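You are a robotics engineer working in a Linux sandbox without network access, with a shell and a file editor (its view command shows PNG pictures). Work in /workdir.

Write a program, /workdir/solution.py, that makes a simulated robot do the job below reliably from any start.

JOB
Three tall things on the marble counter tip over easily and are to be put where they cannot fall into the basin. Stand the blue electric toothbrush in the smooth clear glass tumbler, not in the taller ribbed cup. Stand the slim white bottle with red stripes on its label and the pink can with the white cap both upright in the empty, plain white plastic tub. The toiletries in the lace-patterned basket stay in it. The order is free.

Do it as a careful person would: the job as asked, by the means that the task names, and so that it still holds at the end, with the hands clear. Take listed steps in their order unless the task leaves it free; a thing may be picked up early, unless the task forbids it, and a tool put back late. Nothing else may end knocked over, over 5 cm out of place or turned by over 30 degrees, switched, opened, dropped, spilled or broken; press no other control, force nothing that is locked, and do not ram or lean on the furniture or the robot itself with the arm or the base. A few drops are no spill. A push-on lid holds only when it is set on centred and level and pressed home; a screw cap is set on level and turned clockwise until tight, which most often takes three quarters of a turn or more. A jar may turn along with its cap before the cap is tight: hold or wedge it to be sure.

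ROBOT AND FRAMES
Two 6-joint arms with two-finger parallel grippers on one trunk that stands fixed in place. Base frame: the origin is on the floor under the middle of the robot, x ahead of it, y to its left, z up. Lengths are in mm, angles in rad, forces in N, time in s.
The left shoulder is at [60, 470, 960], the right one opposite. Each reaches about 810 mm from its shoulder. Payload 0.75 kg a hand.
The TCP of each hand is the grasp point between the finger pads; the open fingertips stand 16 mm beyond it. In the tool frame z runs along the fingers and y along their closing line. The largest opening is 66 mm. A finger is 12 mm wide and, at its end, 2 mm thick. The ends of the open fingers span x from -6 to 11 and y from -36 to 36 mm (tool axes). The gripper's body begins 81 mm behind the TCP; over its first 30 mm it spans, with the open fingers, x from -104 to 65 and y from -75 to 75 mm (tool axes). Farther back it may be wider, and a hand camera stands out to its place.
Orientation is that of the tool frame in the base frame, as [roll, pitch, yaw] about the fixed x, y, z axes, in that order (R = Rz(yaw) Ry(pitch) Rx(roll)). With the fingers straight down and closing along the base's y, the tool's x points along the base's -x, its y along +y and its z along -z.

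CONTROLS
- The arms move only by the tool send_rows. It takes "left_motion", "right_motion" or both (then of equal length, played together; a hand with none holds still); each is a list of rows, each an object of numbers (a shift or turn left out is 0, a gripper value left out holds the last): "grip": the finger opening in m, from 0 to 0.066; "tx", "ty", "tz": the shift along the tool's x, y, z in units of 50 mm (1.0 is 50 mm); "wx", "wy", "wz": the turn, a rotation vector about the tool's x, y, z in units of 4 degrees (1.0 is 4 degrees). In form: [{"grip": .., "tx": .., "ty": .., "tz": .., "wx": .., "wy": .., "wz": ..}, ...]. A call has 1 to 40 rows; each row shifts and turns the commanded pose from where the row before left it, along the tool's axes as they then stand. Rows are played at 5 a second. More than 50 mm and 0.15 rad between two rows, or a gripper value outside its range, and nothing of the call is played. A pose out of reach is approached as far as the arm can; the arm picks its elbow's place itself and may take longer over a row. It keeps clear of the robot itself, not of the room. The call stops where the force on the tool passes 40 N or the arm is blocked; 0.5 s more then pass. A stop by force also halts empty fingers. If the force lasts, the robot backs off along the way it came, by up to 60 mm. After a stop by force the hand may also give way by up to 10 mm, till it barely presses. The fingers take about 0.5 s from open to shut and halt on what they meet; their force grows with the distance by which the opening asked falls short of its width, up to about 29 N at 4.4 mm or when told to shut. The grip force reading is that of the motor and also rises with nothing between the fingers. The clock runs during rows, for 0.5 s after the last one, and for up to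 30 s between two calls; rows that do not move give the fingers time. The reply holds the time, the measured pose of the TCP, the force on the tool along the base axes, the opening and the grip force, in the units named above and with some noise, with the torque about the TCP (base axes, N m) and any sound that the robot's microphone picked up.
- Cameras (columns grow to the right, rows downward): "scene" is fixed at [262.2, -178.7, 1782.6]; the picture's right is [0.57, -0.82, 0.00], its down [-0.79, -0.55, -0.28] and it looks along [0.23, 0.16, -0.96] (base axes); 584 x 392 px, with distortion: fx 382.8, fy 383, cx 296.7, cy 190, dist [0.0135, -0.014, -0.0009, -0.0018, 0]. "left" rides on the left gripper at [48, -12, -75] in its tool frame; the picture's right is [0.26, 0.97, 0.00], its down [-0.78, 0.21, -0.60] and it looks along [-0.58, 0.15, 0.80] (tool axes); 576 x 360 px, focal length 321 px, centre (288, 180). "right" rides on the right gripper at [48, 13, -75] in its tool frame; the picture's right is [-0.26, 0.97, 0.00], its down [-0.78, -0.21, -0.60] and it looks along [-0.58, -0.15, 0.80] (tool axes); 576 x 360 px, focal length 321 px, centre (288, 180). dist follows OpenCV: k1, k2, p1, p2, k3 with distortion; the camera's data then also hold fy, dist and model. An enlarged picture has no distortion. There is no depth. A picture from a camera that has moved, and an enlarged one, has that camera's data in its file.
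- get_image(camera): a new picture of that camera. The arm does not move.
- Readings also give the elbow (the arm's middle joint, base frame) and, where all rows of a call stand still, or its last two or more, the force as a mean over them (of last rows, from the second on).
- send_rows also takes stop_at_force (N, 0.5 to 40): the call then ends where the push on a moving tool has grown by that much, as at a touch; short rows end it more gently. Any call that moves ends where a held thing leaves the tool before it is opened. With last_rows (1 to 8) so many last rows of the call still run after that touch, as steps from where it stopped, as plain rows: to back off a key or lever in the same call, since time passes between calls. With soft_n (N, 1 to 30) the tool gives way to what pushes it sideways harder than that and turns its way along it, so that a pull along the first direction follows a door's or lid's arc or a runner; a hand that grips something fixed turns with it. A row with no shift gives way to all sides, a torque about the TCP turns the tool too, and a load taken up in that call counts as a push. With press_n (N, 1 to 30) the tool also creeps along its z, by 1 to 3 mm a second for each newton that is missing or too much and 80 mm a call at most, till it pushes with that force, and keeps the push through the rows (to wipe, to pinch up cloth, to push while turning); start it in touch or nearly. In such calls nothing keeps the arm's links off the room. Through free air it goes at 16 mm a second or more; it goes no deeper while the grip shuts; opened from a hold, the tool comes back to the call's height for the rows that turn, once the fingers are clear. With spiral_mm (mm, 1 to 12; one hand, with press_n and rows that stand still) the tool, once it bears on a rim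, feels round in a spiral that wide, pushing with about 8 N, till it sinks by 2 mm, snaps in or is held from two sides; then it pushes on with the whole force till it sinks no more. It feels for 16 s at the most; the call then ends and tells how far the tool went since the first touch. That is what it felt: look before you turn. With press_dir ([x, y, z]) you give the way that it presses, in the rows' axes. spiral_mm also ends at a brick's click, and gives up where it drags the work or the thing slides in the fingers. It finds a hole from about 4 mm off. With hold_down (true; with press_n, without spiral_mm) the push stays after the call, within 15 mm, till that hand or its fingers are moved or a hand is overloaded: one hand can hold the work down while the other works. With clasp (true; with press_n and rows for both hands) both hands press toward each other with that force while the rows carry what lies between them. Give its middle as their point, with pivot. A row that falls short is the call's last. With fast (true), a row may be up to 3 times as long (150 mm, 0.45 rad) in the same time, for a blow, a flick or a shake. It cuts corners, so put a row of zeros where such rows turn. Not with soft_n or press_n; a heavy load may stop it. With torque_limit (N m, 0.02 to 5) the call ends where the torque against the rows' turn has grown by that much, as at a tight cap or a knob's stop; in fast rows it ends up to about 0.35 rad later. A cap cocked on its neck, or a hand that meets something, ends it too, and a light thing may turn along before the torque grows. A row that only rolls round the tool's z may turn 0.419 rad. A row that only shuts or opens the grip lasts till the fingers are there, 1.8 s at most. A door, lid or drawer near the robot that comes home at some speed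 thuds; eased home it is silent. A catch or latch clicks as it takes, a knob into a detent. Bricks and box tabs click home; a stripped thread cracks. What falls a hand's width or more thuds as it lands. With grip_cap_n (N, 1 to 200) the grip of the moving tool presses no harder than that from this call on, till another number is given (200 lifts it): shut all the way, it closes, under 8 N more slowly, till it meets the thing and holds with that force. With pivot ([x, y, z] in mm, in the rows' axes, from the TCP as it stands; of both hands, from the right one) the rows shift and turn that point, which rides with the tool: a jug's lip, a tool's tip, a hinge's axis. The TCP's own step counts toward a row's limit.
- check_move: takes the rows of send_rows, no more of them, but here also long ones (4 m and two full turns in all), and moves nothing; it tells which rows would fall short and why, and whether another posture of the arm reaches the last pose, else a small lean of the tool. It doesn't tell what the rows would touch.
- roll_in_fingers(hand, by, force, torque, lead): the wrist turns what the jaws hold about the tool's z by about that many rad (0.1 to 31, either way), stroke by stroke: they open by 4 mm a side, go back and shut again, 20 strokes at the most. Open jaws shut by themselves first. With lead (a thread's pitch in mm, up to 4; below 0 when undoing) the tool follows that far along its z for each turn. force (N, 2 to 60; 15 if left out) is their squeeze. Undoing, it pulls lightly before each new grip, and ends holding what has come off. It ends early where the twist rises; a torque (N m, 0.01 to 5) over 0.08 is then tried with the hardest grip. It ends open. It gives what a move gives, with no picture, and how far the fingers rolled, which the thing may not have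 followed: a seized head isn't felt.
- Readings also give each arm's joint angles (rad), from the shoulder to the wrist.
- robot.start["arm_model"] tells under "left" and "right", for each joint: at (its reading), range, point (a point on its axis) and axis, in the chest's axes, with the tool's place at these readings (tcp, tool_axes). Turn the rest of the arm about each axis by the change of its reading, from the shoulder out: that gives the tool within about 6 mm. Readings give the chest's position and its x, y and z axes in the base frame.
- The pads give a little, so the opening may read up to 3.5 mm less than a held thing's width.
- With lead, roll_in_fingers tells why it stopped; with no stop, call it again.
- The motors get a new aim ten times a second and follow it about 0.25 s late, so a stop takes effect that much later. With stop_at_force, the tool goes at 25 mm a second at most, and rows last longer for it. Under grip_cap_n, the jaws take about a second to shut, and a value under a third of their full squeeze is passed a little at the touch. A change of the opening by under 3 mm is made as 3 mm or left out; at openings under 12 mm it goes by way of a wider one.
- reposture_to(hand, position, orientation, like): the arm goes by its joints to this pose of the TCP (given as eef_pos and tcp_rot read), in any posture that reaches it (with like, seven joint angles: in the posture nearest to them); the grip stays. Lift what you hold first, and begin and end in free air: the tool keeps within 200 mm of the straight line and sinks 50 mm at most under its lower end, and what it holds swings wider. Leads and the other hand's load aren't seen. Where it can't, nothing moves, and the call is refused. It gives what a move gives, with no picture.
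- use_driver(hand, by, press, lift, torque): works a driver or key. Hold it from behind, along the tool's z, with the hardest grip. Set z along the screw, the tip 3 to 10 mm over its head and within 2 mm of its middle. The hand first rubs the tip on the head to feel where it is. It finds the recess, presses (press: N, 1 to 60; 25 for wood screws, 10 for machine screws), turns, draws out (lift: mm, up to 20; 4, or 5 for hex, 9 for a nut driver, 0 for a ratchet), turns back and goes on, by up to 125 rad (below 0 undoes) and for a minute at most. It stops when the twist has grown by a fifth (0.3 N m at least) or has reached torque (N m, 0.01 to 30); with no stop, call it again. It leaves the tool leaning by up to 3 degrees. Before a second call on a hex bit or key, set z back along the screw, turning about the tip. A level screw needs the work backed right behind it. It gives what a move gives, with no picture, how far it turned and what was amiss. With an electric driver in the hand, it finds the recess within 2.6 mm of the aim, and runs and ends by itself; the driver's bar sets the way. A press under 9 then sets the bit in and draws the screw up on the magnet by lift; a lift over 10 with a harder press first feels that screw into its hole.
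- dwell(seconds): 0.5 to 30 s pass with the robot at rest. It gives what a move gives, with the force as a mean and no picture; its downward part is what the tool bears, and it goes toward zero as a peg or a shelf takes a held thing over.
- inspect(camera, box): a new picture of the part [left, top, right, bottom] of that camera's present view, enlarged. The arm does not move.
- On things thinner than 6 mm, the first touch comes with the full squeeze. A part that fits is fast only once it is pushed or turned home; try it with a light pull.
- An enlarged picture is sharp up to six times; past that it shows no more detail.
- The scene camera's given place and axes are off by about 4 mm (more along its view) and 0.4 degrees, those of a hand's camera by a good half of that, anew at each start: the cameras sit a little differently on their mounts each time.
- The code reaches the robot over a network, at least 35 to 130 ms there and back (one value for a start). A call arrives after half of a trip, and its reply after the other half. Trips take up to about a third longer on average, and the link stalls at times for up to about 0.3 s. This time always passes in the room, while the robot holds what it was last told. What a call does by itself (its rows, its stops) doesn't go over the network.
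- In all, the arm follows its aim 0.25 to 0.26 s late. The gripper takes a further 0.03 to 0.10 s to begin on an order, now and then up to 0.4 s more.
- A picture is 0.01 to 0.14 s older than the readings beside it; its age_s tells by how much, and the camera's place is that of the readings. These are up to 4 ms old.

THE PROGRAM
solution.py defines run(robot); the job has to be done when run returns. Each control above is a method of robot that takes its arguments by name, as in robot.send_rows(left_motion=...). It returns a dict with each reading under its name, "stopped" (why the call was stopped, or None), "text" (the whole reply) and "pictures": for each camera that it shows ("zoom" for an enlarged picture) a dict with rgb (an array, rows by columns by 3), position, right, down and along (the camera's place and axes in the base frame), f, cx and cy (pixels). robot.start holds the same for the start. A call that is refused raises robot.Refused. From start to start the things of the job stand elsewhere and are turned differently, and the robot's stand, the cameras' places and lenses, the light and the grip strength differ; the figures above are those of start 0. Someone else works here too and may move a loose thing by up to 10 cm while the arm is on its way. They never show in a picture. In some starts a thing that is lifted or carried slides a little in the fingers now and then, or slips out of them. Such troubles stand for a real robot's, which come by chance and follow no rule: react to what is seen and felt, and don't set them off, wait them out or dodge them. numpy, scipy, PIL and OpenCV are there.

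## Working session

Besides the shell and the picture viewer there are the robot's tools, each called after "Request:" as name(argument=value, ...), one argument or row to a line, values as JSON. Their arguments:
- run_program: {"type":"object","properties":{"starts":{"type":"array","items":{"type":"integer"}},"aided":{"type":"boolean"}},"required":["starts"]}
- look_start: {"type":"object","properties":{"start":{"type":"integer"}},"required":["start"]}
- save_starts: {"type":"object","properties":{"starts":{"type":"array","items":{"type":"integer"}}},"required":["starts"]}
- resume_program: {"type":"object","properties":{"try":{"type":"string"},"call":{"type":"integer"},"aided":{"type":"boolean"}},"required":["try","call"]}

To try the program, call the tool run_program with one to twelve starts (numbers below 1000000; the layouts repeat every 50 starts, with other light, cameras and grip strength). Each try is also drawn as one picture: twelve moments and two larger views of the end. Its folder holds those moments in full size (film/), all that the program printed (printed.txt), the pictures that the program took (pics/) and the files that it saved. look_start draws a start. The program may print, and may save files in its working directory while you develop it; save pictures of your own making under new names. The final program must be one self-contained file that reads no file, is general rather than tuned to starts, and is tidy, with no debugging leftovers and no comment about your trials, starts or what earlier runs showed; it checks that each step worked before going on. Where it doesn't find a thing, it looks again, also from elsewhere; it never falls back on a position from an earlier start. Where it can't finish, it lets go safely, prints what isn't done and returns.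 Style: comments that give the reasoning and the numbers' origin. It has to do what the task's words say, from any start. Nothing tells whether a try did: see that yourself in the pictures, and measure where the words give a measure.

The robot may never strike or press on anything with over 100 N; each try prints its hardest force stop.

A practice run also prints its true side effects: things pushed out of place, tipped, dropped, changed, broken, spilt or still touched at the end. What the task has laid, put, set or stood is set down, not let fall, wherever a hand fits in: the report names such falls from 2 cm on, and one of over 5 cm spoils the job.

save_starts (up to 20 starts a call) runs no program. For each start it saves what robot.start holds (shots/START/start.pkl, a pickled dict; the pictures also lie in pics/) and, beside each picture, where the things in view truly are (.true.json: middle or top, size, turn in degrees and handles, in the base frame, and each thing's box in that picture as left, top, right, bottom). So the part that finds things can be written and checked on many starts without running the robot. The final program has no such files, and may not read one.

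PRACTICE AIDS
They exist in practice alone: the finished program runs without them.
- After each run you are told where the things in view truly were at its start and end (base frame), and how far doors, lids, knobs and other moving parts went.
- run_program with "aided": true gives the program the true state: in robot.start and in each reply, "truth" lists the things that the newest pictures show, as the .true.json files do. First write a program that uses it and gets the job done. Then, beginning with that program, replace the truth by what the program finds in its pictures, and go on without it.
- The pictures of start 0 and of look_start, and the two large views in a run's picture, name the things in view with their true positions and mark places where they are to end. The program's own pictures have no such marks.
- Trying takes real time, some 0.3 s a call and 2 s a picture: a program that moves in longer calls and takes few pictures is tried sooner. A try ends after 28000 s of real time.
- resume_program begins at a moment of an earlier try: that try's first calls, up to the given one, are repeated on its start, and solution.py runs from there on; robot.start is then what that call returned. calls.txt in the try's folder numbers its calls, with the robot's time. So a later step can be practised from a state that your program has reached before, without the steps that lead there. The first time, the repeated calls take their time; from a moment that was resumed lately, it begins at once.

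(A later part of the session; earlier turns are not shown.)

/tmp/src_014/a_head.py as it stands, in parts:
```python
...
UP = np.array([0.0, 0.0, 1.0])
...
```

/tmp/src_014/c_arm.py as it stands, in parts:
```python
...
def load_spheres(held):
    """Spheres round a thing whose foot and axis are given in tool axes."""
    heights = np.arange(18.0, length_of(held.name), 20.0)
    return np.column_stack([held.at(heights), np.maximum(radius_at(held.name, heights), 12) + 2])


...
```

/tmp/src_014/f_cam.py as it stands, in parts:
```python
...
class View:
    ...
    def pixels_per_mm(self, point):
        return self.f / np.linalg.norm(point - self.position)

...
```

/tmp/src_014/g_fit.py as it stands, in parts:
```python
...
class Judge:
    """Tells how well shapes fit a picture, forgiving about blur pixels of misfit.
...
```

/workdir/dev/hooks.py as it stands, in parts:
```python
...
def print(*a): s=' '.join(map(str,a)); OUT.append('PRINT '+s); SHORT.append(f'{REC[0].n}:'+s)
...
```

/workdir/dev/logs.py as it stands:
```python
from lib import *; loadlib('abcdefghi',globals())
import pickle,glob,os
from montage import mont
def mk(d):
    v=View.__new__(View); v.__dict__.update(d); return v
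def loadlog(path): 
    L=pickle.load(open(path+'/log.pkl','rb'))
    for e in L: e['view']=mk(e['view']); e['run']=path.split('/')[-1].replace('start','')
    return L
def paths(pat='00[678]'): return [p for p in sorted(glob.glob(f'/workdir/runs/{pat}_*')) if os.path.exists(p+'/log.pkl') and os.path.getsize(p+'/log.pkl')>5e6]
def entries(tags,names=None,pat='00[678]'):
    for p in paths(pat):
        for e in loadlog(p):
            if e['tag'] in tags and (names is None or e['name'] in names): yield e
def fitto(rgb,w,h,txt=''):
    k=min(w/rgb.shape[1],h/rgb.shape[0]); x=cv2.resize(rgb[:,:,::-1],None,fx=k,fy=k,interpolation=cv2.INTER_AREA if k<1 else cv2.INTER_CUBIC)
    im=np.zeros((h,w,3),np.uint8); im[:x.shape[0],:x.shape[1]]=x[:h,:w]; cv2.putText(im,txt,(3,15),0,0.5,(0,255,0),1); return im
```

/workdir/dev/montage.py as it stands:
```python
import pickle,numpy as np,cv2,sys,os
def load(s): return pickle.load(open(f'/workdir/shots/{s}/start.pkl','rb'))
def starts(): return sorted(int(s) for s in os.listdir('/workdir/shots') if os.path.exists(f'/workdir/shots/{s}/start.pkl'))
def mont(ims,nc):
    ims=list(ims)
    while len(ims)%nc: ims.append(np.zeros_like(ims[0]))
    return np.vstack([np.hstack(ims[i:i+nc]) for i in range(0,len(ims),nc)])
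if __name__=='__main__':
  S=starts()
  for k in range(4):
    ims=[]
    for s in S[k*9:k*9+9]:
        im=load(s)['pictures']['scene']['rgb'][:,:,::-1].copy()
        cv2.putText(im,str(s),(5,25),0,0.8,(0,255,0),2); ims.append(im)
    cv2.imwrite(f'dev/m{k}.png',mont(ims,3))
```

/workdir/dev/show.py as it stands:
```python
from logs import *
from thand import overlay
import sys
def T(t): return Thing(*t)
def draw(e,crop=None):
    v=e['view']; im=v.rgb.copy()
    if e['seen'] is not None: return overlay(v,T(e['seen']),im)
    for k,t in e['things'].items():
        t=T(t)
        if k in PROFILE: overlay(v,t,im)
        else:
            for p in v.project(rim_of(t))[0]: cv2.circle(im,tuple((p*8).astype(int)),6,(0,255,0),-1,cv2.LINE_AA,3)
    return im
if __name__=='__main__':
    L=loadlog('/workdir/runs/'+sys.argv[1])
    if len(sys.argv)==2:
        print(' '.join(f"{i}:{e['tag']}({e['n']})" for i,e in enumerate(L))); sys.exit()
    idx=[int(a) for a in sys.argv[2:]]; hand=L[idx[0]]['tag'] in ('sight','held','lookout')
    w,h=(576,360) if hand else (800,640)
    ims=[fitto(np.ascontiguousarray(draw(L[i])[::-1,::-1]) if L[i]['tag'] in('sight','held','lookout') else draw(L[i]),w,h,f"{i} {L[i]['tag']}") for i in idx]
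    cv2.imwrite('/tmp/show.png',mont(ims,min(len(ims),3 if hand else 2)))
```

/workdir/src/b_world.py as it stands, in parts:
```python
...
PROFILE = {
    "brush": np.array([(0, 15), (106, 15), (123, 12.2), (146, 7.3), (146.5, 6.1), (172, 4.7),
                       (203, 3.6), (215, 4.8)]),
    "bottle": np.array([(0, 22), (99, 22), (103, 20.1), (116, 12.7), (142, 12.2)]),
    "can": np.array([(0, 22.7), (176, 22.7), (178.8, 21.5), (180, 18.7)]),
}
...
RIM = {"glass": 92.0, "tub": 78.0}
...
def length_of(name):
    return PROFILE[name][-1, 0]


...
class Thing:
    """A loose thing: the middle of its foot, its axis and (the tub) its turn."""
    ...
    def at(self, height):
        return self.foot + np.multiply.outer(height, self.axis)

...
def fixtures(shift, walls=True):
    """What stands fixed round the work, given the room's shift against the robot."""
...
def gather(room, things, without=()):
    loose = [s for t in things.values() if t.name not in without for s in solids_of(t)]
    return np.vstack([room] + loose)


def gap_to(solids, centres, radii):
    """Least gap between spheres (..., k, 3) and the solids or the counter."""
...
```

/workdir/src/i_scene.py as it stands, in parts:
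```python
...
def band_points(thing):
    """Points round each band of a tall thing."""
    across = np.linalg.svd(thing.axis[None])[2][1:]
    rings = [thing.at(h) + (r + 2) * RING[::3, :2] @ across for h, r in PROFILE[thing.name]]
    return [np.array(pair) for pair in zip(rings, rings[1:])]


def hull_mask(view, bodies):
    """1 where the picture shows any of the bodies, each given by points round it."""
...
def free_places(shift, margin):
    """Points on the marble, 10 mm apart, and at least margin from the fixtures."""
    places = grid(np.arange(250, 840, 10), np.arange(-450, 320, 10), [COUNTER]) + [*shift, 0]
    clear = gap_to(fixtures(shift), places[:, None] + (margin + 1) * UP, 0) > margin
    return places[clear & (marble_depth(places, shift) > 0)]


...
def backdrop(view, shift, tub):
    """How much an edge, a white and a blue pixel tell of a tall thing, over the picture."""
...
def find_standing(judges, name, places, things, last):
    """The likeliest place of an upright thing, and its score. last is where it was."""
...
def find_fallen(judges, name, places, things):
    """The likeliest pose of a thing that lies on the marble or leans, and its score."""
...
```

```bash
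cd /workdir/dev; for s in 6 11 16 20 21; do echo "== $s"; awk '/^JOB/{exit} {print}' ../runs/015_start$s/trace.txt | grep -v '^found' | cut -c1-200; done; echo; echo == 13; grep -n -E '^glass|TROUBLE|PRINT|^JOB' ../runs/015_start13/trace.txt | cut -c1-220 | head -20; echo == 18; grep -n -E '^glass|TROUBLE|PRINT|^JOB' ../runs/015_start18/trace.txt | cut -c1-220 | head -20; python show.py 015_start13; python show.py 015_start18
```

```text
== 6
PRINT HIDE glass
glass 0.80 glass@[ 559.1 -130.8  895. ] ax[0. 0.] T[564.0, -129.0, 941.0] tilt 0 z[895.0, 987.0]
tub 0.80 tub@[458.3  36.1 895. ] ax[0. 0.] yaw62 T[463.0, 38.0, 934.0] tilt 0 z[895.0, 973.0]
can 0.81 can@[679.2 -56.8 895. ] ax[0. 0.] T[684.0, -56.0, 985.0] tilt 0 z[895.0, 1075.0]
brush 0.67 brush@[450.3 -96.9 895. ] ax[0. 0.] T[454.0, -95.0, 1002.0] tilt 0 z[895.0, 1110.0]
bottle 0.41 bottle@[536.6 314.5 895. ] ax[0. 0.] T[543.0, 316.0, 966.0] tilt 0 z[895.0, 1037.0]
way 166.67 [206.  166.7]
glass 0.08 glass@[402.6  85.7 895. ] ax[0. 0.] T[564.0, -129.0, 941.0] tilt 0 z[895.0, 987.0]
tub 0.60 tub@[474.5  41.4 895. ] ax[0. 0.] yaw61 False T[463.0, 38.0, 934.0] tilt 0 z[895.0, 973.0]
brush 0.66 brush@[466.  -95.8 895. ] ax[0. 0.] T[454.0, -95.0, 1002.0] tilt 0 z[895.0, 1110.0]
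can 0.70 can@[702.4 -58.8 895. ] ax[0. 0.] T[684.0, -56.0, 985.0] tilt 0 z[895.0, 1075.0]
bottle 0.41 bottle@[553.2 334.2 895. ] ax[0. 0.] T[543.0, 316.0, 966.0] tilt 0 z[895.0, 1037.0]
way 168.53 [168.5 203.7]
way 158.71 [211.2 158.7]
glass 0.46 glass@[ 562.  -139.9  895. ] ax[0. 0.] T[564.0, -129.0, 941.0] tilt 0 z[895.0, 987.0]
tub 0.49 tub@[463.2  26.2 895. ] ax[0. 0.] yaw55 False T[463.0, 38.0, 934.0] tilt 0 z[895.0, 973.0]
brush 0.97 brush@[ 452.7 -101.8  895. ] ax[0. 0.] T[454.0, -95.0, 1002.0] tilt 0 z[895.0, 1110.0]
can 0.79 can@[676.7 -72.  895. ] ax[0. 0.] T[684.0, -56.0, 985.0] tilt 0 z[895.0, 1075.0]
bottle 0.37 bottle@[527.4 310.5 895. ] ax[0. 0.] T[543.0, 316.0, 966.0] tilt 0 z[895.0, 1037.0]
way 159.24 [159.2 217.9]
== 11
PRINT HIDE bottle
glass 0.62 glass@[ 606.7 -208.   895. ] ax[0. 0.] T[600.0, -210.0, 941.0] tilt 0 z[895.0, 987.0]
tub 0.83 tub@[473.4 -85.7 895. ] ax[0. 0.] yaw162 T[466.0, -88.0, 934.0] tilt 0 z[895.0, 973.0]
can 0.82 can@[ 689.9 -208.8  895. ] ax[0. 0.] T[684.0, -210.0, 985.0] tilt 0 z[895.0, 1075.0]
bottle 0.40 bottle@[584.9 139.2 895. ] ax[0. 0.] T[577.0, 136.0, 966.0] tilt 0 z[895.0, 1037.0]
brush 0.34 brush@[ 521.  -243.8  895. ] ax[0. 0.] T[514.0, -247.0, 1002.0] tilt 0 z[895.0, 1110.0]
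way 92.33 [173.5  95.8]
glass 0.05 glass@[ 703.  -202.7  895. ] ax[0. 0.] True T[600.0, -210.0, 941.0] tilt 0 z[895.0, 987.0]
tub 0.44 tub@[362.7 -75.7 895. ] ax[0. 0.] yaw14 True T[466.0, -88.0, 934.0] tilt 0 z[895.0, 973.0]
brush 0.37 brush@[ 496.5 -251.8  895. ] ax[0. 0.] T[514.0, -247.0, 1002.0] tilt 0 z[895.0, 1110.0]
way 95.07 [ 95.1 172.3]
way 208.72 [208.8 220.4]
glass 0.43 glass@[ 581.2 -209.9  895. ] ax[0. 0.] False T[600.0, -210.0, 941.0] tilt 0 z[895.0, 987.0]
tub 0.70 tub@[446.8 -93.  895. ] ax[0. 0.] yaw165 False T[466.0, -88.0, 934.0] tilt 0 z[895.0, 973.0]
brush 0.85 brush@[ 501.3 -248.3  895. ] ax[0. 0.] T[514.0, -247.0, 1002.0] tilt 0 z[895.0, 1110.0]
can 0.69 can@[ 659.4 -208.4  895. ] ax[0. 0.] T[684.0, -210.0, 985.0] tilt 0 z[895.0, 1075.0]
bottle 0.38 bottle@[550.6 -54.9 917. ] ax[-14.8 -55.3] T[577.0, 136.0, 966.0] tilt 0 z[895.0, 1037.0]
way 214.15 [215.6 217.9]
== 16
PRINT HIDE glass
glass 0.80 glass@[ 595.9 -112.1  895. ] ax[0. 0.] T[600.0, -110.0, 941.0] tilt 0 z[895.0, 987.0]
tub 0.89 tub@[475.6  16.7 895. ] ax[0. 0.] yaw93 T[478.0, 17.0, 934.0] tilt 0 z[895.0, 973.0]
can 0.82 can@[602.6  79.9 895. ] ax[0. 0.] T[605.0, 81.0, 985.0] tilt 0 z[895.0, 1075.0]
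brush 0.66 brush@[ 520.2 -113.9  895. ] ax[0. 0.] T[523.0, -113.0, 1002.0] tilt 0 z[895.0, 1110.0]
bottle 0.42 bottle@[532.2 242.5 895. ] ax[0. 0.] T[533.0, 242.0, 966.0] tilt 0 z[895.0, 1037.0]
way 168.57 [209.5 170. ]
glass 0.09 glass@[ 698.  -192.2  895. ] ax[0. 0.] T[600.0, -110.0, 941.0] tilt 0 z[895.0, 987.0]
tub 0.56 tub@[444.1  35.3 895. ] ax[0. 0.] yaw92 False T[478.0, 17.0, 934.0] tilt 0 z[895.0, 973.0]
can 0.62 can@[562.6  98.9 895. ] ax[0. 0.] T[605.0, 81.0, 985.0] tilt 0 z[895.0, 1075.0]
bottle 0.38 bottle@[506.3 250.5 895. ] ax[0. 0.] T[533.0, 242.0, 966.0] tilt 0 z[895.0, 1037.0]
way 171.82 [171.8 206.2]
way 216.24 [216.2 223.9]
glass 0.16 glass@[456.1 153.3 895. ] ax[0. 0.] T[600.0, -110.0, 941.0] tilt 0 z[895.0, 987.0]
tub 0.64 tub@[474.3   9.1 895. ] ax[0. 0.] yaw96 False T[478.0, 17.0, 934.0] tilt 0 z[895.0, 973.0]
brush 0.85 brush@[ 526.5 -116.   895. ] ax[0. 0.] T[523.0, -113.0, 1002.0] tilt 0 z[895.0, 1110.0]
bottle 0.38 bottle@[544.1 230.7 895. ] ax[0. 0.] T[533.0, 242.0, 966.0] tilt 0 z[895.0, 1037.0]
way 217.90 [227.7 217.9]
== 20
PRINT HIDE can
glass 0.72 glass@[ 605.1 -112.3  895. ] ax[0. 0.] T[600.0, -110.0, 941.0] tilt 0 z[895.0, 987.0]
tub 0.81 tub@[517.3  58.3 895. ] ax[0. 0.] yaw79
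can 0.82 can@[687.9 -76.8 895. ] ax[0. 0.] T[684.0, -74.0, 985.0] tilt 0 z[895.0, 1075.0]
brush 0.66 brush@[521.6 -88.9 895. ] ax[0. 0.] T[517.0, -86.0, 1002.0] tilt 0 z[895.0, 1110.0]
bottle 0.42 bottle@[509.4 176.4 895. ] ax[0. 0.] T[506.0, 180.0, 966.0] tilt 0 z[895.0, 1037.0]
way 169.80 [210.7 176. ]
glass 0.02 glass@[ 462.9 -110.   895. ] ax[0. 0.] True T[600.0, -110.0, 941.0] tilt 0 z[895.0, 987.0]
tub 0.67 tub@[498.6  72.3 895. ] ax[0. 0.] yaw81 False T[513.0, 62.0, 934.0] tilt 0 z[895.0, 973.0]
can 0.65 can@[658.2 -55.8 895. ] ax[0. 0.] T[684.0, -74.0, 985.0] tilt 0 z[895.0, 1075.0]
bottle 0.50 bottle@[494.2 187.3 895. ] ax[0. 0.] T[506.0, 180.0, 966.0] tilt 0 z[895.0, 1037.0]
brush 0.31 brush@[498.6 -88.9 895. ] ax[0. 0.] T[517.0, -86.0, 1002.0] tilt 0 z[895.0, 1110.0]
way 171.66 [174.2 208.8]
== 21
PRINT HIDE tub
glass 0.79 glass@[ 568.5 -184.   895. ] ax[0. 0.] T[572.0, -178.0, 941.0] tilt 0 z[895.0, 987.0]
tub 0.80 tub@[485.  -22.6 895. ] ax[0. 0.] yaw160
brush 0.86 brush@[ 434.8 -153.1  895. ] ax[0. 0.] T[437.0, -147.0, 1002.0] tilt 0 z[895.0, 1110.0]
can 0.74 can@[679.5 -76.3 895. ] ax[0. 0.] T[684.0, -71.0, 985.0] tilt 0 z[895.0, 1075.0]
bottle 0.53 bottle@[605.6 247.  895. ] ax[0. 0.] T[610.0, 254.0, 966.0] tilt 0 z[895.0, 1037.0]
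way 123.53 [178.2 129.1]
glass 0.12 glass@[ 683.1 -169.   895. ] ax[0. 0.] True T[572.0, -178.0, 941.0] tilt 0 z[895.0, 987.0]
tub 0.41 tub@[469.5  -1.3 895. ] ax[0. 0.] yaw65 T[488.0, -16.0, 934.0] tilt 0 z[895.0, 973.0]
brush 0.76 brush@[ 434.8 -143.8  895. ] ax[0. 0.] T[437.0, -147.0, 1002.0] tilt 0 z[895.0, 1110.0]
can 0.61 can@[686.3 -84.1 895. ] ax[0. 0.] T[684.0, -71.0, 985.0] tilt 0 z[895.0, 1075.0]
bottle 0.28 bottle@[620.6 245.4 895. ] ax[0. 0.] T[610.0, 254.0, 966.0] tilt 0 z[895.0, 1037.0]
way 126.39 [127.  176.6]
way 138.28 [214.9 138.3]
glass 0.06 glass@[ 319.6 -371.8  895. ] ax[0. 0.] False T[572.0, -178.0, 941.0] tilt 0 z[895.0, 987.0]
tub 0.42 tub@[517.3 -30.2 895. ] ax[0. 0.] yaw69 T[488.0, -16.0, 934.0] tilt 0 z[895.0, 973.0]
brush 0.96 brush@[ 467.4 -149.5  895. ] ax[0. 0.] T[437.0, -147.0, 1002.0] tilt 0 z[895.0, 1110.0]
can 0.69 can@[719.8 -83.  895. ] ax[0. 0.] T[684.0, -71.0, 985.0] tilt 0 z[895.0, 1075.0]
bottle 0.39 bottle@[648.2 249.9 895. ] ax[0. 0.] T[610.0, 254.0, 966.0] tilt 0 z[895.0, 1037.0]
way 141.57 [141.6 217.9]

== 13
1:glass 0.77 glass@[ 541.3 -154.8  895. ] ax[0. 0.] T[552.0, -147.0, 941.0] tilt 0 z[895.0, 987.0]
9:PRINT WRONG glass [64. 50.  0.]
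10:JOB brush right 0.22 [ 449.4  -82.5 1055.    82.5   18.     0. ] [ 606.8 -101.9 1067.    60.    18.     0. ] 160 brush@[ 605.3 -104.5  907. ] ax[0. 0.] T[459.0, -79.0, 1002.0] tilt 0 z[895.0, 1110.0]
30:glass 0.13 glass@[ 483.5 -144.9  895. ] ax[0. 0.] False T[552.0, -147.0, 941.0] tilt 0 z[895.0, 987.0]
31:TROUBLE the glass is no longer where it was 0 T[498.0, -117.0, 1172.0] tilt 1 z[1064.0, 1279.0]
46:PRINT the glass is no longer where it was; looking again
48:glass 0.77 glass@[ 541.3 -154.7  895. ] ax[0. 0.] False T[552.0, -147.0, 941.0] tilt 0 z[895.0, 987.0]
56:JOB brush right 0.15 [ 454.3  -85.6 1055.     7.5   30.     0. ] [ 544.3 -154.7 1067.     0.    30.     0. ] 160 brush@[ 541.3 -154.7  907. ] ax[0. 0.] T[461.0, -80.0, 1002.0] tilt 0 z[895.0, 1110.0]
58:glass 0.88 glass@[ 541.5 -154.5  895. ] ax[0. 0.] False T[552.0, -147.0, 941.0] tilt 0 z[895.0, 987.0]
84:glass 0.80 glass@[ 540.8 -154.7  895. ] ax[0. 0.] False T[552.0, -147.0, 941.0] tilt 0 z[895.0, 987.0]
88:glass 0.14 glass@[ 409.9 -177.   895. ] ax[0. 0.] True T[552.0, -147.0, 941.0] tilt 0 z[895.0, 987.0]
92:glass 0.20 glass@[ 543.4 -154.8  895. ] ax[0. 0.] True T[552.0, -147.0, 941.0] tilt 0 z[895.0, 987.0]
109:glass 0.84 glass@[ 542.  -153.9  895. ] ax[0. 0.] False T[552.0, -147.0, 941.0] tilt 0 z[895.0, 987.0]
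117:JOB can left 0.14 [ 586.1  -15.9 1035.   -22.5   18.     0. ] [ 491.6   13.5 1039.   -15.    18.     0. ] 140 can@[491.6  13.5 899. ] ax[0. 0.] T[596.0, -9.0, 985.0] tilt 0 z[895.0, 1075.0]
119:glass 0.84 glass@[ 542.1 -154.   895. ] ax[0. 0.] False T[552.0, -147.0, 941.0] tilt 0 z[895.0, 987.0]
170:glass 0.84 glass@[ 542.1 -153.9  895. ] ax[0. 0.] False T[552.0, -147.0, 941.0] tilt 0 z[895.0, 987.0]
178:JOB bottle left 0.07 [ 516.3  193.7 1022.   -15.    54.     0. ] [ 468.3   74.9 1026.   -52.5   54.     0. ] 127 bottle@[468.3  74.9 899. ] ax[0. 0.] T[525.0, 200.0, 966.0] tilt 0 z[895.0, 1037.0]
180:glass 0.84 glass@[ 542.1 -153.9  895. ] ax[0. 0.] False T[552.0, -147.0, 941.0] tilt 0 z[895.0, 987.0]
222:glass 0.84 glass@[ 542.1 -153.9  895. ] ax[0. 0.] False T[552.0, -147.0, 941.0] tilt 0 z[895.0, 987.0]
== 18
1:glass 0.80 glass@[ 602.3 -250.1  895. ] ax[0. 0.] T[599.0, -245.0, 941.0] tilt 0 z[895.0, 987.0]
9:PRINT WRONG can [ 21. -91.   0.]
10:JOB can right 0.60 [ 730.6 -249.3 1035.    45.    12.     0. ] [ 455.6 -126.3 1039.    60.    12.     0. ] 140 can@[ 455.6 -126.3  899. ] ax[0. 0.] T[706.0, -152.0, 985.0] tilt 0 z[895.0, 1075.0]
12:glass 0.59 glass@[ 602.3 -248.1  895. ] ax[0. 0.] True T[599.0, -245.0, 941.0] tilt 0 z[895.0, 987.0]
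20:PRINT the can moved; looking again
22:glass 0.92 glass@[ 602. -250.  895.] ax[0. 0.] False T[599.0, -245.0, 941.0] tilt 0 z[895.0, 987.0]
30:JOB can right 0.72 [ 709.5 -157.8 1035.    52.5   24.     0. ] [ 452.4  -98.3 1039.    60.    24.     0. ] 140 can@[452.4 -98.3 899. ] ax[0. 0.] T[706.0, -152.0, 985.0] tilt 0 z[895.0, 1075.0]
32:glass 0.32 glass@[ 572.6 -189.6  895. ] ax[0. 0.] True T[599.0, -245.0, 941.0] tilt 0 z[895.0, 987.0]
40:PRINT the glass moved; looking again
42:glass 0.80 glass@[ 602.1 -250.   895. ] ax[0. 0.] False T[599.0, -245.0, 941.0] tilt 0 z[895.0, 987.0]
50:JOB can right 0.73 [ 709.5 -157.8 1035.    52.5   18.     0. ] [ 452.4  -98.3 1039.    60.    18.     0. ] 140 can@[452.4 -98.3 899. ] ax[0. 0.] T[706.0, -152.0, 985.0] tilt 0 z[895.0, 1075.0]
52:glass 0.22 glass@[ 572.7 -190.6  895. ] ax[0. 0.] True T[599.0, -245.0, 941.0] tilt 0 z[895.0, 987.0]
104:glass 0.92 glass@[ 602.  -250.1  895. ] ax[0. 0.] False
112:JOB brush right 1.64 [ 529.9 -220.  1055.    60.    30.     0. ] [ 603.8 -247.7 1067.    52.5   30.     0. ] 160 brush@[ 602.  -250.1  907. ] ax[0. 0.] T[526.0, -219.0, 1002.0] tilt 0 z[895.0, 1110.0]
114:glass 0.92 glass@[ 602.1 -250.1  895. ] ax[0. 0.] False T[599.0, -245.0, 941.0] tilt 0 z[895.0, 987.0]
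140:glass 0.92 glass@[ 602.1 -250.2  895. ] ax[0. 0.] False T[599.0, -245.0, 941.0] tilt 0 z[895.0, 987.0]
144:glass 0.87 glass@[ 601.9 -250.4  895. ] ax[0. 0.] False T[599.0, -245.0, 941.0] tilt 0 z[895.0, 987.0]
161:glass 0.76 glass@[ 601.5 -250.4  895. ] ax[0. 0.] False
169:JOB bottle right 1.63 [ 552.3  100.2 1022.    30.    12.     0. ] [ 516.3 -118.4 1026.    75.    12.     0. ] 127 bottle@[ 516.3 -118.4  899. ] ax[0. 0.] T[548.0, 102.0, 966.0] tilt 0 z[895.0, 1037.0]
171:glass 0.76 glass@[ 601.5 -250.4  895. ] ax[0. 0.] False T[599.0, -245.0, 941.0] tilt 0 z[895.0, 987.0]
0:survey(8) 1:sight(10) 2:sight(12) 3:sight(14) 4:sight(16) 5:held(20) 6:held(22) 7:held(24) 8:hover_scene(25) 9:held(27) 10:survey(44) 11:pre_scene(49) 12:sight(50) 13:sight(52) 14:sight(54) 15:sight(56) 16:held(60) 17:held(62) 18:held(64) 19:hover_scene(65) 20:held(67) 21:hover_scene(68) 22:held(70) 23:hover_scene(71) 24:sight(87) 25:survey(92) 26:pre_scene(97) 27:sight(98) 28:sight(100) 29:sight(102) 30:sight(104) 31:held(108) 32:held(110) 33:held(112) 34:hover_scene(113) 35:held(115) 36:hover_scene(116) 37:held(118) 38:hover_scene(119) 39:sight(135) 40:survey(140) 41:pre_scene(145) 42:sight(146) 43:sight(148) 44:sight(150) 45:sight(152) 46:held(155) 47:held(157) 48:hover_scene(158) 49:held(160) 50:hover_scene(161) 51:sight(176) 52:survey(181)
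0:survey(8) 1:pre_scene(13) 2:survey(18) 3:pre_scene(23) 4:survey(28) 5:pre_scene(33) 6:sight(34) 7:sight(36) 8:sight(38) 9:sight(40) 10:held(44) 11:held(46) 12:hover_scene(47) 13:held(49) 14:hover_scene(50) 15:held(52) 16:hover_scene(53) 17:held(55) 18:hover_scene(56) 19:sight(72) 20:survey(77) 21:pre_scene(82) 22:sight(83) 23:sight(85) 24:sight(87) 25:sight(89) 26:held(93) 27:held(95) 28:held(97) 29:hover_scene(98) 30:held(100) 31:hover_scene(101) 32:sight(117) 33:survey(122) 34:pre_scene(127) 35:sight(128) 36:sight(130) 37:sight(132) 38:sight(134) 39:held(138) 40:held(140) 41:held(142) 42:hover_scene(143) 43:held(145) 44:hover_scene(146) 45:held(148) 46:hover_scene(149) 47:sight(167) 48:survey(172)
```

```bash
cd /workdir/dev; python show.py 015_start13 0 8; cp /tmp/show.png /tmp/s13.png; python show.py 015_start18 2 3; cp /tmp/show.png /tmp/s18.png
```

```text
(no output)
```

View /tmp/s13.png

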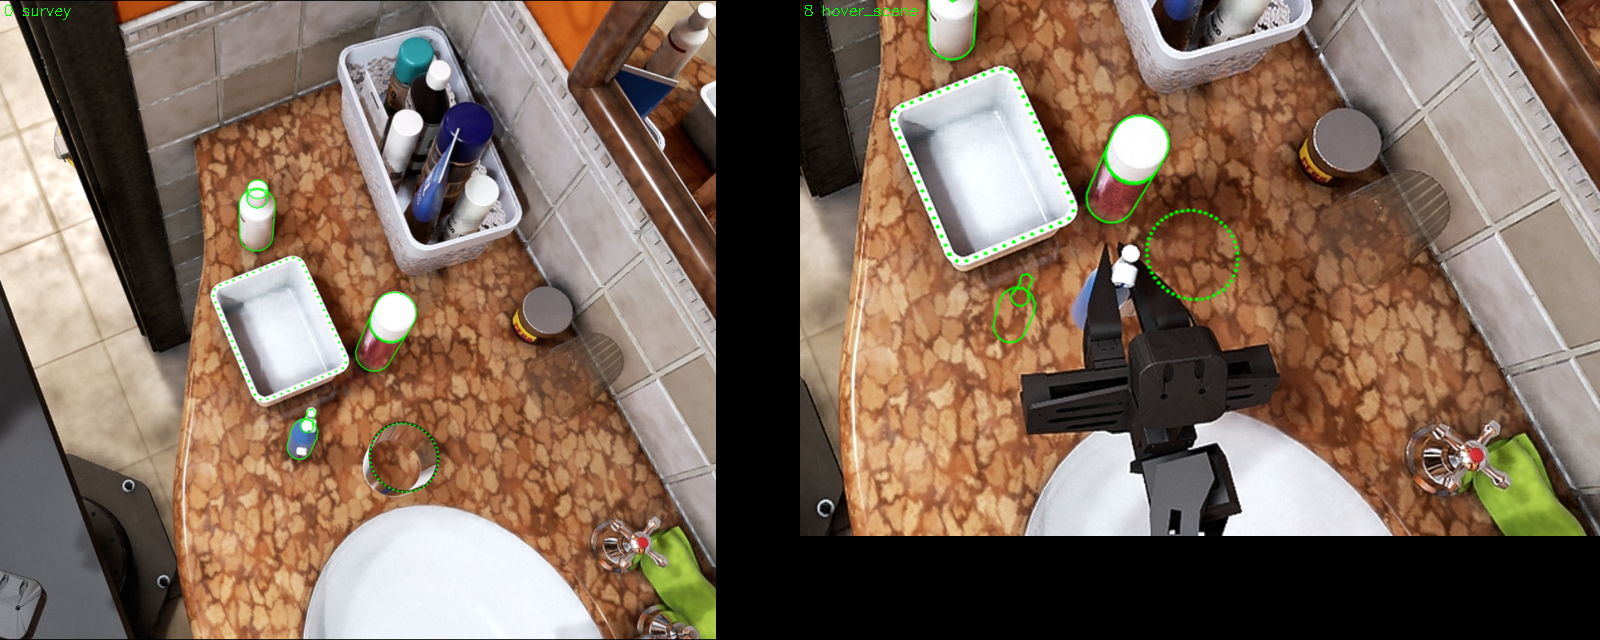

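View /tmp/s18.png

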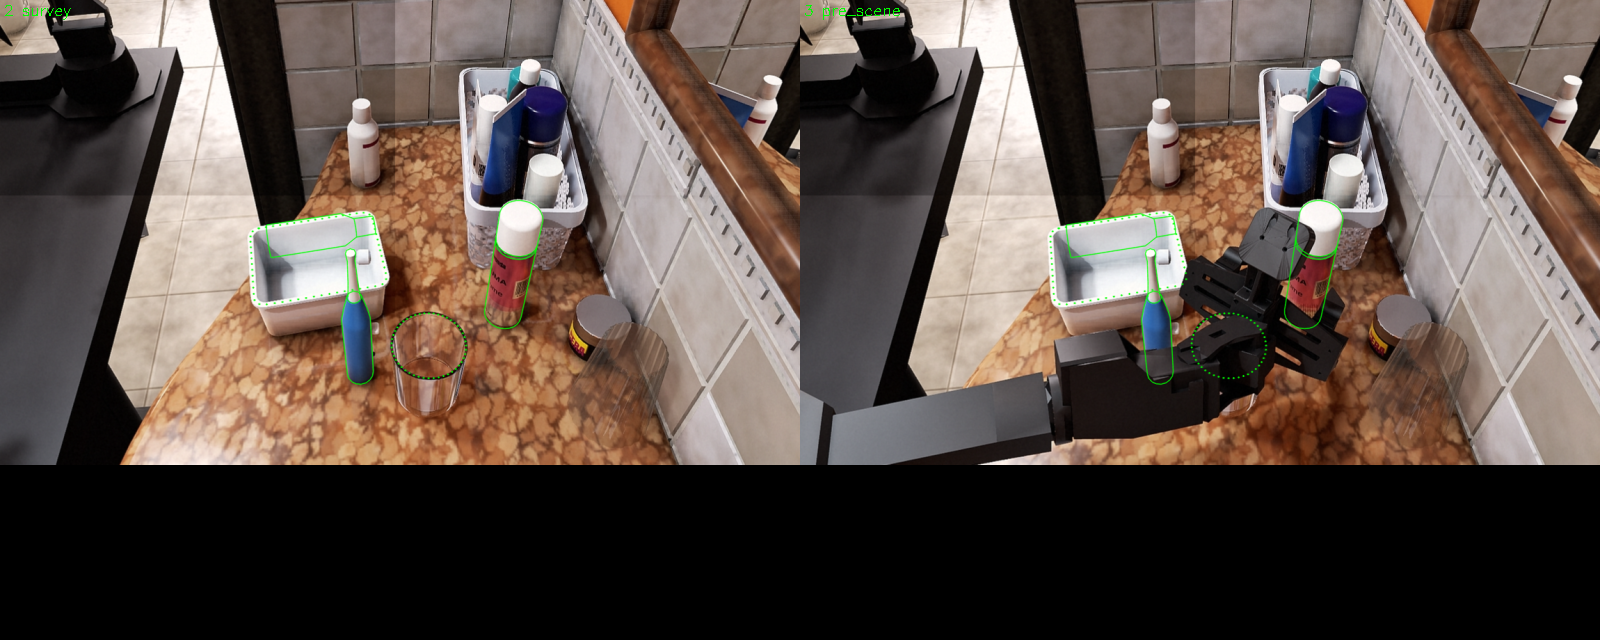

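```bash
cd /workdir/dev; grep -n -E '^(found|bottle|JOB|PRINT)' ../runs/015_start18/trace.txt | cut -c1-420 | head -50
```

```text
3:found 0 brush@[ 528.5 -222.6  895. ] ax[0. 0.] 0.87 bottle@[552.5 100.6 895. ] ax[0. 0.] 0.45 can@[ 709.6 -158.   895. ] ax[0. 0.] 0.67
5:found 0 bottle@[552.5 100.6 895. ] ax[0. 0.] 0.45 can@[ 709.6 -158.   895. ] ax[0. 0.] 0.67
7:found 0 bottle@[552.5 100.6 895. ] ax[0. 0.] 0.45 bottle@[417.3 -31.1 917. ] ax[56.9  6.5] 0.51
8:bottle 0.51 bottle@[417.3 -31.1 917. ] ax[56.9  6.5] T[548.0, 102.0, 966.0] tilt 0 z[895.0, 1037.0]
9:PRINT WRONG can [ 21. -91.   0.]
10:JOB can right 0.60 [ 730.6 -249.3 1035.    45.    12.     0. ] [ 455.6 -126.3 1039.    60.    12.     0. ] 140 can@[ 455.6 -126.3  899. ] ax[0. 0.] T[706.0, -152.0, 985.0] tilt 0 z[895.0, 1075.0]
14:found 0 brush@[ 528.5 -222.6  895. ] ax[0. 0.] 0.98 bottle@[552.3 100.3 895. ] ax[0. 0.] 0.48 can@[ 709.4 -157.9  895. ] ax[0. 0.] 0.66 T[706.0, -152.0, 985.0] tilt 0 z[895.0, 1075.0]
16:found 0 bottle@[552.3 100.3 895. ] ax[0. 0.] 0.48 can@[ 709.4 -157.9  895. ] ax[0. 0.] 0.66 T[706.0, -152.0, 985.0] tilt 0 z[895.0, 1075.0]
18:found 0 bottle@[552.3 100.3 895. ] ax[0. 0.] 0.48 T[706.0, -152.0, 985.0] tilt 0 z[895.0, 1075.0]
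19:bottle 0.48 bottle@[552.3 100.3 895. ] ax[0. 0.] T[548.0, 102.0, 966.0] tilt 0 z[895.0, 1037.0]
20:PRINT the can moved; looking again
24:found 0 brush@[ 528.5 -222.6  895. ] ax[0. 0.] 0.99 bottle@[552.3 100.2 895. ] ax[0. 0.] 0.48 can@[ 709.5 -157.8  895. ] ax[0. 0.] 0.79 T[706.0, -152.0, 985.0] tilt 0 z[895.0, 1075.0]
26:found 0 bottle@[552.3 100.2 895. ] ax[0. 0.] 0.48 can@[ 709.5 -157.8  895. ] ax[0. 0.] 0.79 T[706.0, -152.0, 985.0] tilt 0 z[895.0, 1075.0]
28:found 0 bottle@[552.3 100.2 895. ] ax[0. 0.] 0.48 bottle@[417.5 -31.  917. ] ax[56.9  6.5] 0.52 T[706.0, -152.0, 985.0] tilt 0 z[895.0, 1075.0]
29:bottle 0.52 bottle@[417.5 -31.  917. ] ax[56.9  6.5] T[548.0, 102.0, 966.0] tilt 0 z[895.0, 1037.0]
30:JOB can right 0.72 [ 709.5 -157.8 1035.    52.5   24.     0. ] [ 452.4  -98.3 1039.    60.    24.     0. ] 140 can@[452.4 -98.3 899. ] ax[0. 0.] T[706.0, -152.0, 985.0] tilt 0 z[895.0, 1075.0]
34:found 0 brush@[ 528.5 -222.3  895. ] ax[0. 0.] 0.78 bottle@[552.3 100.2 895. ] ax[0. 0.] 0.48 can@[ 709.9 -158.   895. ] ax[0. 0.] 0.62 T[706.0, -152.0, 985.0] tilt 0 z[895.0, 1075.0]
36:found 0 bottle@[552.3 100.2 895. ] ax[0. 0.] 0.48 can@[ 709.9 -158.   895. ] ax[0. 0.] 0.62 T[706.0, -152.0, 985.0] tilt 0 z[895.0, 1075.0]
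38:found 0 bottle@[552.3 100.2 895. ] ax[0. 0.] 0.48 T[706.0, -152.0, 985.0] tilt 0 z[895.0, 1075.0]
39:bottle 0.48 bottle@[552.3 100.2 895. ] ax[0. 0.] T[548.0, 102.0, 966.0] tilt 0 z[895.0, 1037.0]
40:PRINT the glass moved; looking again
44:found 0 brush@[ 528.6 -222.7  895. ] ax[0. 0.] 0.99 bottle@[552.3 100.3 895. ] ax[0. 0.] 0.47 can@[ 709.5 -157.8  895. ] ax[0. 0.] 0.79 T[706.0, -152.0, 985.0] tilt 0 z[895.0, 1075.0]
46:found 0 bottle@[552.3 100.3 895. ] ax[0. 0.] 0.47 can@[ 709.5 -157.8  895. ] ax[0. 0.] 0.79 T[706.0, -152.0, 985.0] tilt 0 z[895.0, 1075.0]
48:found 0 bottle@[552.3 100.3 895. ] ax[0. 0.] 0.47 bottle@[417.4 -30.9 917. ] ax[56.9  6.5] 0.51 T[706.0, -152.0, 985.0] tilt 0 z[895.0, 1075.0]
49:bottle 0.51 bottle@[417.4 -30.9 917. ] ax[56.9  6.5] T[548.0, 102.0, 966.0] tilt 0 z[895.0, 1037.0]
50:JOB can right 0.73 [ 709.5 -157.8 1035.    52.5   18.     0. ] [ 452.4  -98.3 1039.    60.    18.     0. ] 140 can@[452.4 -98.3 899. ] ax[0. 0.] T[706.0, -152.0, 985.0] tilt 0 z[895.0, 1075.0]
54:found 0 brush@[ 528.5 -222.3  895. ] ax[0. 0.] 0.88 bottle@[552.3 100.2 895. ] ax[0. 0.] 0.47 can@[ 710.3 -157.7  895. ] ax[0. 0.] 0.63 T[706.0, -152.0, 985.0] tilt 0 z[895.0, 1075.0]
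56:found 0 bottle@[552.3 100.2 895. ] ax[0. 0.] 0.47 can@[ 710.3 -157.7  895. ] ax[0. 0.] 0.63 T[706.0, -152.0, 985.0] tilt 0 z[895.0, 1075.0]
58:found 0 bottle@[552.3 100.2 895. ] ax[0. 0.] 0.47 T[706.0, -152.0, 985.0] tilt 0 z[895.0, 1075.0]
59:bottle 0.47 bottle@[552.3 100.2 895. ] ax[0. 0.] T[548.0, 102.0, 966.0] tilt 0 z[895.0, 1037.0]
106:found 0 brush@[ 528.4 -222.6  895. ] ax[0. 0.] 1.01 bottle@[552.3 100.2 895. ] ax[0. 0.] 0.47 can@[454.8 -96.9 899. ] ax[0. 0.] 0.95 T[452.0, -91.0, 989.0] tilt 0 z[899.0, 1079.0]
108:found 0 bottle@[552.3 100.2 895. ] ax[0. 0.] 0.47 can@[454.8 -96.9 899. ] ax[0. 0.] 0.95 T[452.0, -91.0, 989.0] tilt 0 z[899.0, 1079.0]
110:found 0 bottle@[552.3 100.2 895. ] ax[0. 0.] 0.47 bottle@[548.4 -15.7 917. ] ax[-56.9  -6.9] 0.40 T[452.0, -91.0, 989.0] tilt 0 z[899.0, 1079.0]
111:bottle 0.47 bottle@[552.3 100.2 895. ] ax[0. 0.] T[548.0, 102.0, 966.0] tilt 0 z[895.0, 1037.0]
112:JOB brush right 1.64 [ 529.9 -220.  1055.    60.    30.     0. ] [ 603.8 -247.7 1067.    52.5   30.     0. ] 160 brush@[ 602.  -250.1  907. ] ax[0. 0.] T[526.0, -219.0, 1002.0] tilt 0 z[895.0, 1110.0]
116:found 0 brush@[ 528.4 -222.3  895. ] ax[0. 0.] 0.93 bottle@[552.4 100.3 895. ] ax[0. 0.] 0.59 can@[455.1 -96.5 899. ] ax[0. 0.] 0.86 T[526.0, -219.0, 1002.0] tilt 0 z[895.0, 1110.0]
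118:found 0 bottle@[552.3 100.2 895. ] ax[0. 0.] 0.59 can@[455.1 -96.5 899. ] ax[0. 0.] 0.86 T[526.0, -219.0, 1002.0] tilt 0 z[895.0, 1110.0]
120:found 0 bottle@[552.3 100.2 895. ] ax[0. 0.] 0.59 T[526.0, -219.0, 1002.0] tilt 0 z[895.0, 1110.0]
121:bottle 0.59 bottle@[552.3 100.2 895. ] ax[0. 0.] T[548.0, 102.0, 966.0] tilt 0 z[895.0, 1037.0]
163:found 0 brush@[ 600.3 -250.3  907. ] ax[0. 0.] 1.04 bottle@[552.3 100.2 895. ] ax[0. 0.] 0.60 can@[454.8 -96.9 899. ] ax[0. 0.] 0.95 T[597.0, -247.0, 1014.0] tilt 0 z[907.0, 1122.0]
165:found 0 bottle@[552.3 100.2 895. ] ax[0. 0.] 0.60 can@[454.8 -96.9 899. ] ax[0. 0.] 0.95 T[597.0, -247.0, 1014.0] tilt 0 z[907.0, 1122.0]
167:found 0 bottle@[552.3 100.2 895. ] ax[0. 0.] 0.60 T[597.0, -247.0, 1014.0] tilt 0 z[907.0, 1122.0]
168:bottle 0.60 bottle@[552.3 100.2 895. ] ax[0. 0.] T[548.0, 102.0, 966.0] tilt 0 z[895.0, 1037.0]
169:JOB bottle right 1.63 [ 552.3  100.2 1022.    30.    12.     0. ] [ 516.3 -118.4 1026.    75.    12.     0. ] 127 bottle@[ 516.3 -118.4  899. ] ax[0. 0.] T[548.0, 102.0, 966.0] tilt 0 z[895.0, 1037.0]
173:found 0 brush@[ 600.4 -250.1  907. ] ax[0. 0.] 1.04 bottle@[552.4 100.3 895. ] ax[0. 0.] 0.58 can@[455.  -96.9 899. ] ax[0. 0.] 0.96 T[548.0, 102.0, 966.0] tilt 0 z[895.0, 1037.0]
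175:found 0 bottle@[552.4 100.3 895. ] ax[0. 0.] 0.58 can@[455.  -96.9 899. ] ax[0. 0.] 0.96 T[548.0, 102.0, 966.0] tilt 0 z[895.0, 1037.0]
177:found 0 bottle@[552.4 100.2 895. ] ax[0. 0.] 0.58 T[548.0, 102.0, 966.0] tilt 0 z[895.0, 1037.0]
178:bottle 0.58 bottle@[552.4 100.2 895. ] ax[0. 0.] T[548.0, 102.0, 966.0] tilt 0 z[895.0, 1037.0]
226:found 0 brush@[ 600.3 -250.2  907. ] ax[0. 0.] 1.04 bottle@[ 516.6 -121.   899. ] ax[0. 0.] 0.62 can@[454.9 -96.8 899. ] ax[0. 0.] 0.94 T[513.0, -118.0, 970.0] tilt 0 z[899.0, 1041.0]
228:found 0 bottle@[ 516.6 -121.1  899. ] ax[0. 0.] 0.62 can@[454.9 -96.8 899. ] ax[0. 0.] 0.94 T[513.0, -118.0, 970.0] tilt 0 z[899.0, 1041.0]
```

```bash
cd /workdir/dev; cat teval.py logs.py lib.py; cat tghost.py; ls ../shots | tr '\n' ' '; ls ../runs | tr '\n' ' '
```

```text
from thand import *
import logs
if not os.path.exists('/tmp/hand.pkl'):
    pickle.dump([dict(e,view=dict(e['view'].__dict__)) for e in entries(['pre','mid','at','lift','hover','down','back'])],open('/tmp/hand.pkl','wb'))
E=[e for e in pickle.load(open('/tmp/hand.pkl','rb')) if e['tag'] in('pre','mid','at')]
for cfg in sys.argv[1:]:
    exec(cfg,logs.__dict__); out=cfg
    for n in PROFILE:
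        D=[];Q=[];R=[]
        for e in E:
            if e['name']!=n: continue
            T=e['truth'][n]; g=Thing(n,np.array([*T['centre'][:2],895.]),UP)
            t,q=locate_close(mk(e['view']),g,(33,24,25),0.12); y=e['poses'][e['side']][3]; B=np.array([heading(y),heading(y+np.pi/2),UP])
            D.append([*(B@(t.at(GRIP_HEIGHT[n])-g.at(GRIP_HEIGHT[n]))),*np.degrees(B@t.axis)[:2]]); Q.append(q); R.append(e['run'])
        D=np.array(D).reshape(-1,3,5); dev=np.abs(D-np.median(D,1,keepdims=True))
        out+=f'\n  {n:6s} q {np.min(Q):.2f} {np.mean(Q):.2f} rms {np.sqrt((dev**2).mean((0,1))).round(1)} bad {[(R[3*i],j,int(dev[i,j,0])) for i,j in zip(*np.nonzero(dev[...,0]>5))]}'.replace('np.int64','')
    print(out,flush=True)
from lib import *; loadlib('abcdefghi',globals())
import pickle,glob,os
from montage import mont
def mk(d):
    v=View.__new__(View); v.__dict__.update(d); return v
def loadlog(path): 
    L=pickle.load(open(path+'/log.pkl','rb'))
    for e in L: e['view']=mk(e['view']); e['run']=path.split('/')[-1].replace('start','')
    return L
def paths(pat='00[678]'): return [p for p in sorted(glob.glob(f'/workdir/runs/{pat}_*')) if os.path.exists(p+'/log.pkl') and os.path.getsize(p+'/log.pkl')>5e6]
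def entries(tags,names=None,pat='00[678]'):
    for p in paths(pat):
        for e in loadlog(p):
            if e['tag'] in tags and (names is None or e['name'] in names): yield e
def fitto(rgb,w,h,txt=''):
    k=min(w/rgb.shape[1],h/rgb.shape[0]); x=cv2.resize(rgb[:,:,::-1],None,fx=k,fy=k,interpolation=cv2.INTER_AREA if k<1 else cv2.INTER_CUBIC)
    im=np.zeros((h,w,3),np.uint8); im[:x.shape[0],:x.shape[1]]=x[:h,:w]; cv2.putText(im,txt,(3,15),0,0.5,(0,255,0),1); return im
import glob
def src(parts): return ''.join(open(f).read() for f in sorted(glob.glob('/workdir/src/[a-z]_*.py')) if f.split('/')[-1][0] in parts)
def loadlib(parts,g):
    for k in ('note','keep','trace'): g.setdefault(k,lambda *a:None)
    exec(compile(src(parts),'lib','exec'),g)
from logs import *
import logs,sys
from multiprocessing import Pool
cv2.setNumThreads(1)
np.set_printoptions(suppress=True,precision=2,linewidth=200)
def feats(v,t):
    lathe=LATHES[t.name]; j=Judge(v,0.8,white=0.25); f,a=t.foot[None],t.axis[None]
    pts,area,col=lathe.patches(v.position,f,a); j1=Judge(v,0.8)
    o,s=j.outline(*lathe.strokes(v.position,f,a),doubt=250)
    return [o[0],j.clutter(pts,area*lathe.plain)[0],j1.paint(pts,area*lathe.plain,col)[0],s[0]]
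def one(p):
    out=[]; L=loadlog(p)
    for i,e in enumerate(L):
        if e['tag']!='sight' or e['name'] is None: continue
        t=Thing(*e['seen']); n=t.name; T=e['truth'][n]; v=e['view']
        if not t.upright: continue
        real=np.linalg.norm(t.at(length_of(n)/2)-T['centre'])<40
        first=L[i-1]['tag']=='pre_scene'
        out.append((n,int(real),first,e['run'],i,*feats(v,t)))
        if real and first:
            y=axes_of(e['poses'][e['side']])[:,1]
            for d in (-85,85):
                g,q=locate_close(v,t.moved(d*y*[1,1,0]),GRIP[n].height,(33,32,25),0.12)
                out.append((n,0,first,e['run'],i,*feats(v,g)))
    return out
if __name__=='__main__':
    R=[o for out in Pool(2).map(one,paths('01[1234]')) for o in out]
    pickle.dump(R,open('/tmp/ghost.pkl','wb'))
0 1 10 11 12 13 14 15 16 17 18 19 2 20 21 22 24 25 26 27 28 29 3 30 31 32 33 34 35 4 5 6 7 8 9 003_start0 004_start22 005_start0 006_start0 007_start1 007_start10 007_start15 007_start18 007_start2 007_start3 007_start4 007_start5 007_start6 007_start7 007_start8 007_start9 008_start10 008_start11 008_start12 008_start13 008_start14 008_start15 008_start16 008_start17 008_start2 008_start7 008_start8 008_start9 009_start0 009_start1 009_start10 009_start3 010_start0 010_start1 010_start10 010_start3 011_start19 011_start20 011_start21 011_start22 011_start24 011_start25 011_start26 011_start27 011_start28 011_start29 011_start30 011_start31 012_start19 012_start29 012_start30 012_start32 012_start33 012_start34 012_start35 012_start52 012_start54 012_start55 012_start56 012_start57 013_start29 013_start30 013_start52 013_start53 013_start56 013_start58 013_start59 013_start60 014_start0 014_start1 014_start12 014_start14 014_start17 014_start2 014_start5 014_start7 015_start11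 015_start13 015_start15 015_start16 015_start18 015_start20 015_start21 015_start3 015_start4 015_start6 015_start8 015_start9 
```

```bash
cd /workdir/dev; cat tfall0.py; cat > tfall1.py <<'E'
# standing vs fallen scores for every survey picture, with no memory
from logs import *
import logs,sys
from multiprocessing import Pool
cv2.setNumThreads(1)
def one(p):
    out=[]; L=loadlog(p)
    for i,e in enumerate(L):
        if e['tag']!='survey': continue
        v=e['view']; shift=e['shift']; T=e['truth']
        th={k:Thing(*t) for k,t in e['things'].items()}
        if not {'tub','glass'}<=th.keys(): continue
        ves={k:th[k] for k in RIM}
        w=backdrop(v,shift,ves['tub']); places=free_places(shift,10); blurs=2*v.pixels_per_mm(places.mean(0)),0.8
        for n in NAMES:
            if n not in T: continue
            if n!='bottle' and T[n]['tilt']<15 and i: continue
            seen=1.0
            oth={k:t for k,t in th.items() if k in PROFILE and k!=n and (n=='bottle' or k!='bottle')}
            for t in oth.values(): seen=seen*(1-hull_mask(v,band_points(t)))
            J=[Judge(v,b,*w,seen) for b in blurs]; things={**ves,**oth}
            s,qs=find_standing(J,n,places,things,None)
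            f,qf=find_fallen(J,n,places,things,*([shift] if 'shift' in find_fallen.__code__.co_varnames else []))
            c=np.array(T[n]['centre']); h=length_of(n)/2
            out.append(dict(run=e['run'],i=i,n=n,tilt=T[n]['tilt'],c=c,qs=qs,qf=qf,ds=np.linalg.norm(s.at(h)-c),df=np.linalg.norm(f.at(h)-c),f=(f.foot,f.axis),s=s.foot,
                 gap=gap_to(gather(fixtures(shift),things),load_spheres(f)[:,:3]+0*UP,load_spheres(f)[:,3]-2),now=n in e['now']))
    return out
NAMES=['bottle','can','brush']
if __name__=='__main__':
    R=[o for out in Pool(2).imap_unordered(one,paths(sys.argv[1])) for o in out]
    pickle.dump(R,open(sys.argv[2],'wb')); print(len(R))
E
(time timeout 3000 python tfall1.py '01[12345]' /tmp/fall1.pkl) > /tmp/fall1.log 2>&1 &
sleep 570; cat /tmp/fall1.log
```

```text
from logs import *
import logs,time
np.set_printoptions(suppress=True,precision=2,linewidth=200)
L=loadlog('/workdir/runs/012_start52')
logs.note=lambda *a: print(*[(x.name,x.at(length_of(x.name)/2) if x.name in PROFILE else x.foot,x.axis) if isinstance(x,Thing) else x for x in a])
for i in (21,28):
    e=L[i]; t0=time.time()
    find_things(e['view'],e['shift'],{k:Thing(*t) for k,t in L[21]['things'].items()}); print(time.time()-t0)
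```

```bash
sleep 570; cat /tmp/fall1.log; ps aux | grep tfall1 | head -4
```

```text
agent     7013  0.0  0.0   7696  3256 ?        S    04:30   0:00 timeout 3000 python tfall1.py 01[12345] /tmp/fall1.pkl
```

```bash
sleep 420; cat /tmp/fall1.log
```

```text
(no output)
```

```bash
for i in $(seq 56); do [ -s /tmp/fall1.log ] && break; sleep 10; done; cat /tmp/fall1.log
```

```text
394

real	28m0.177s
user	55m16.365s
sys	0m8.963s
```

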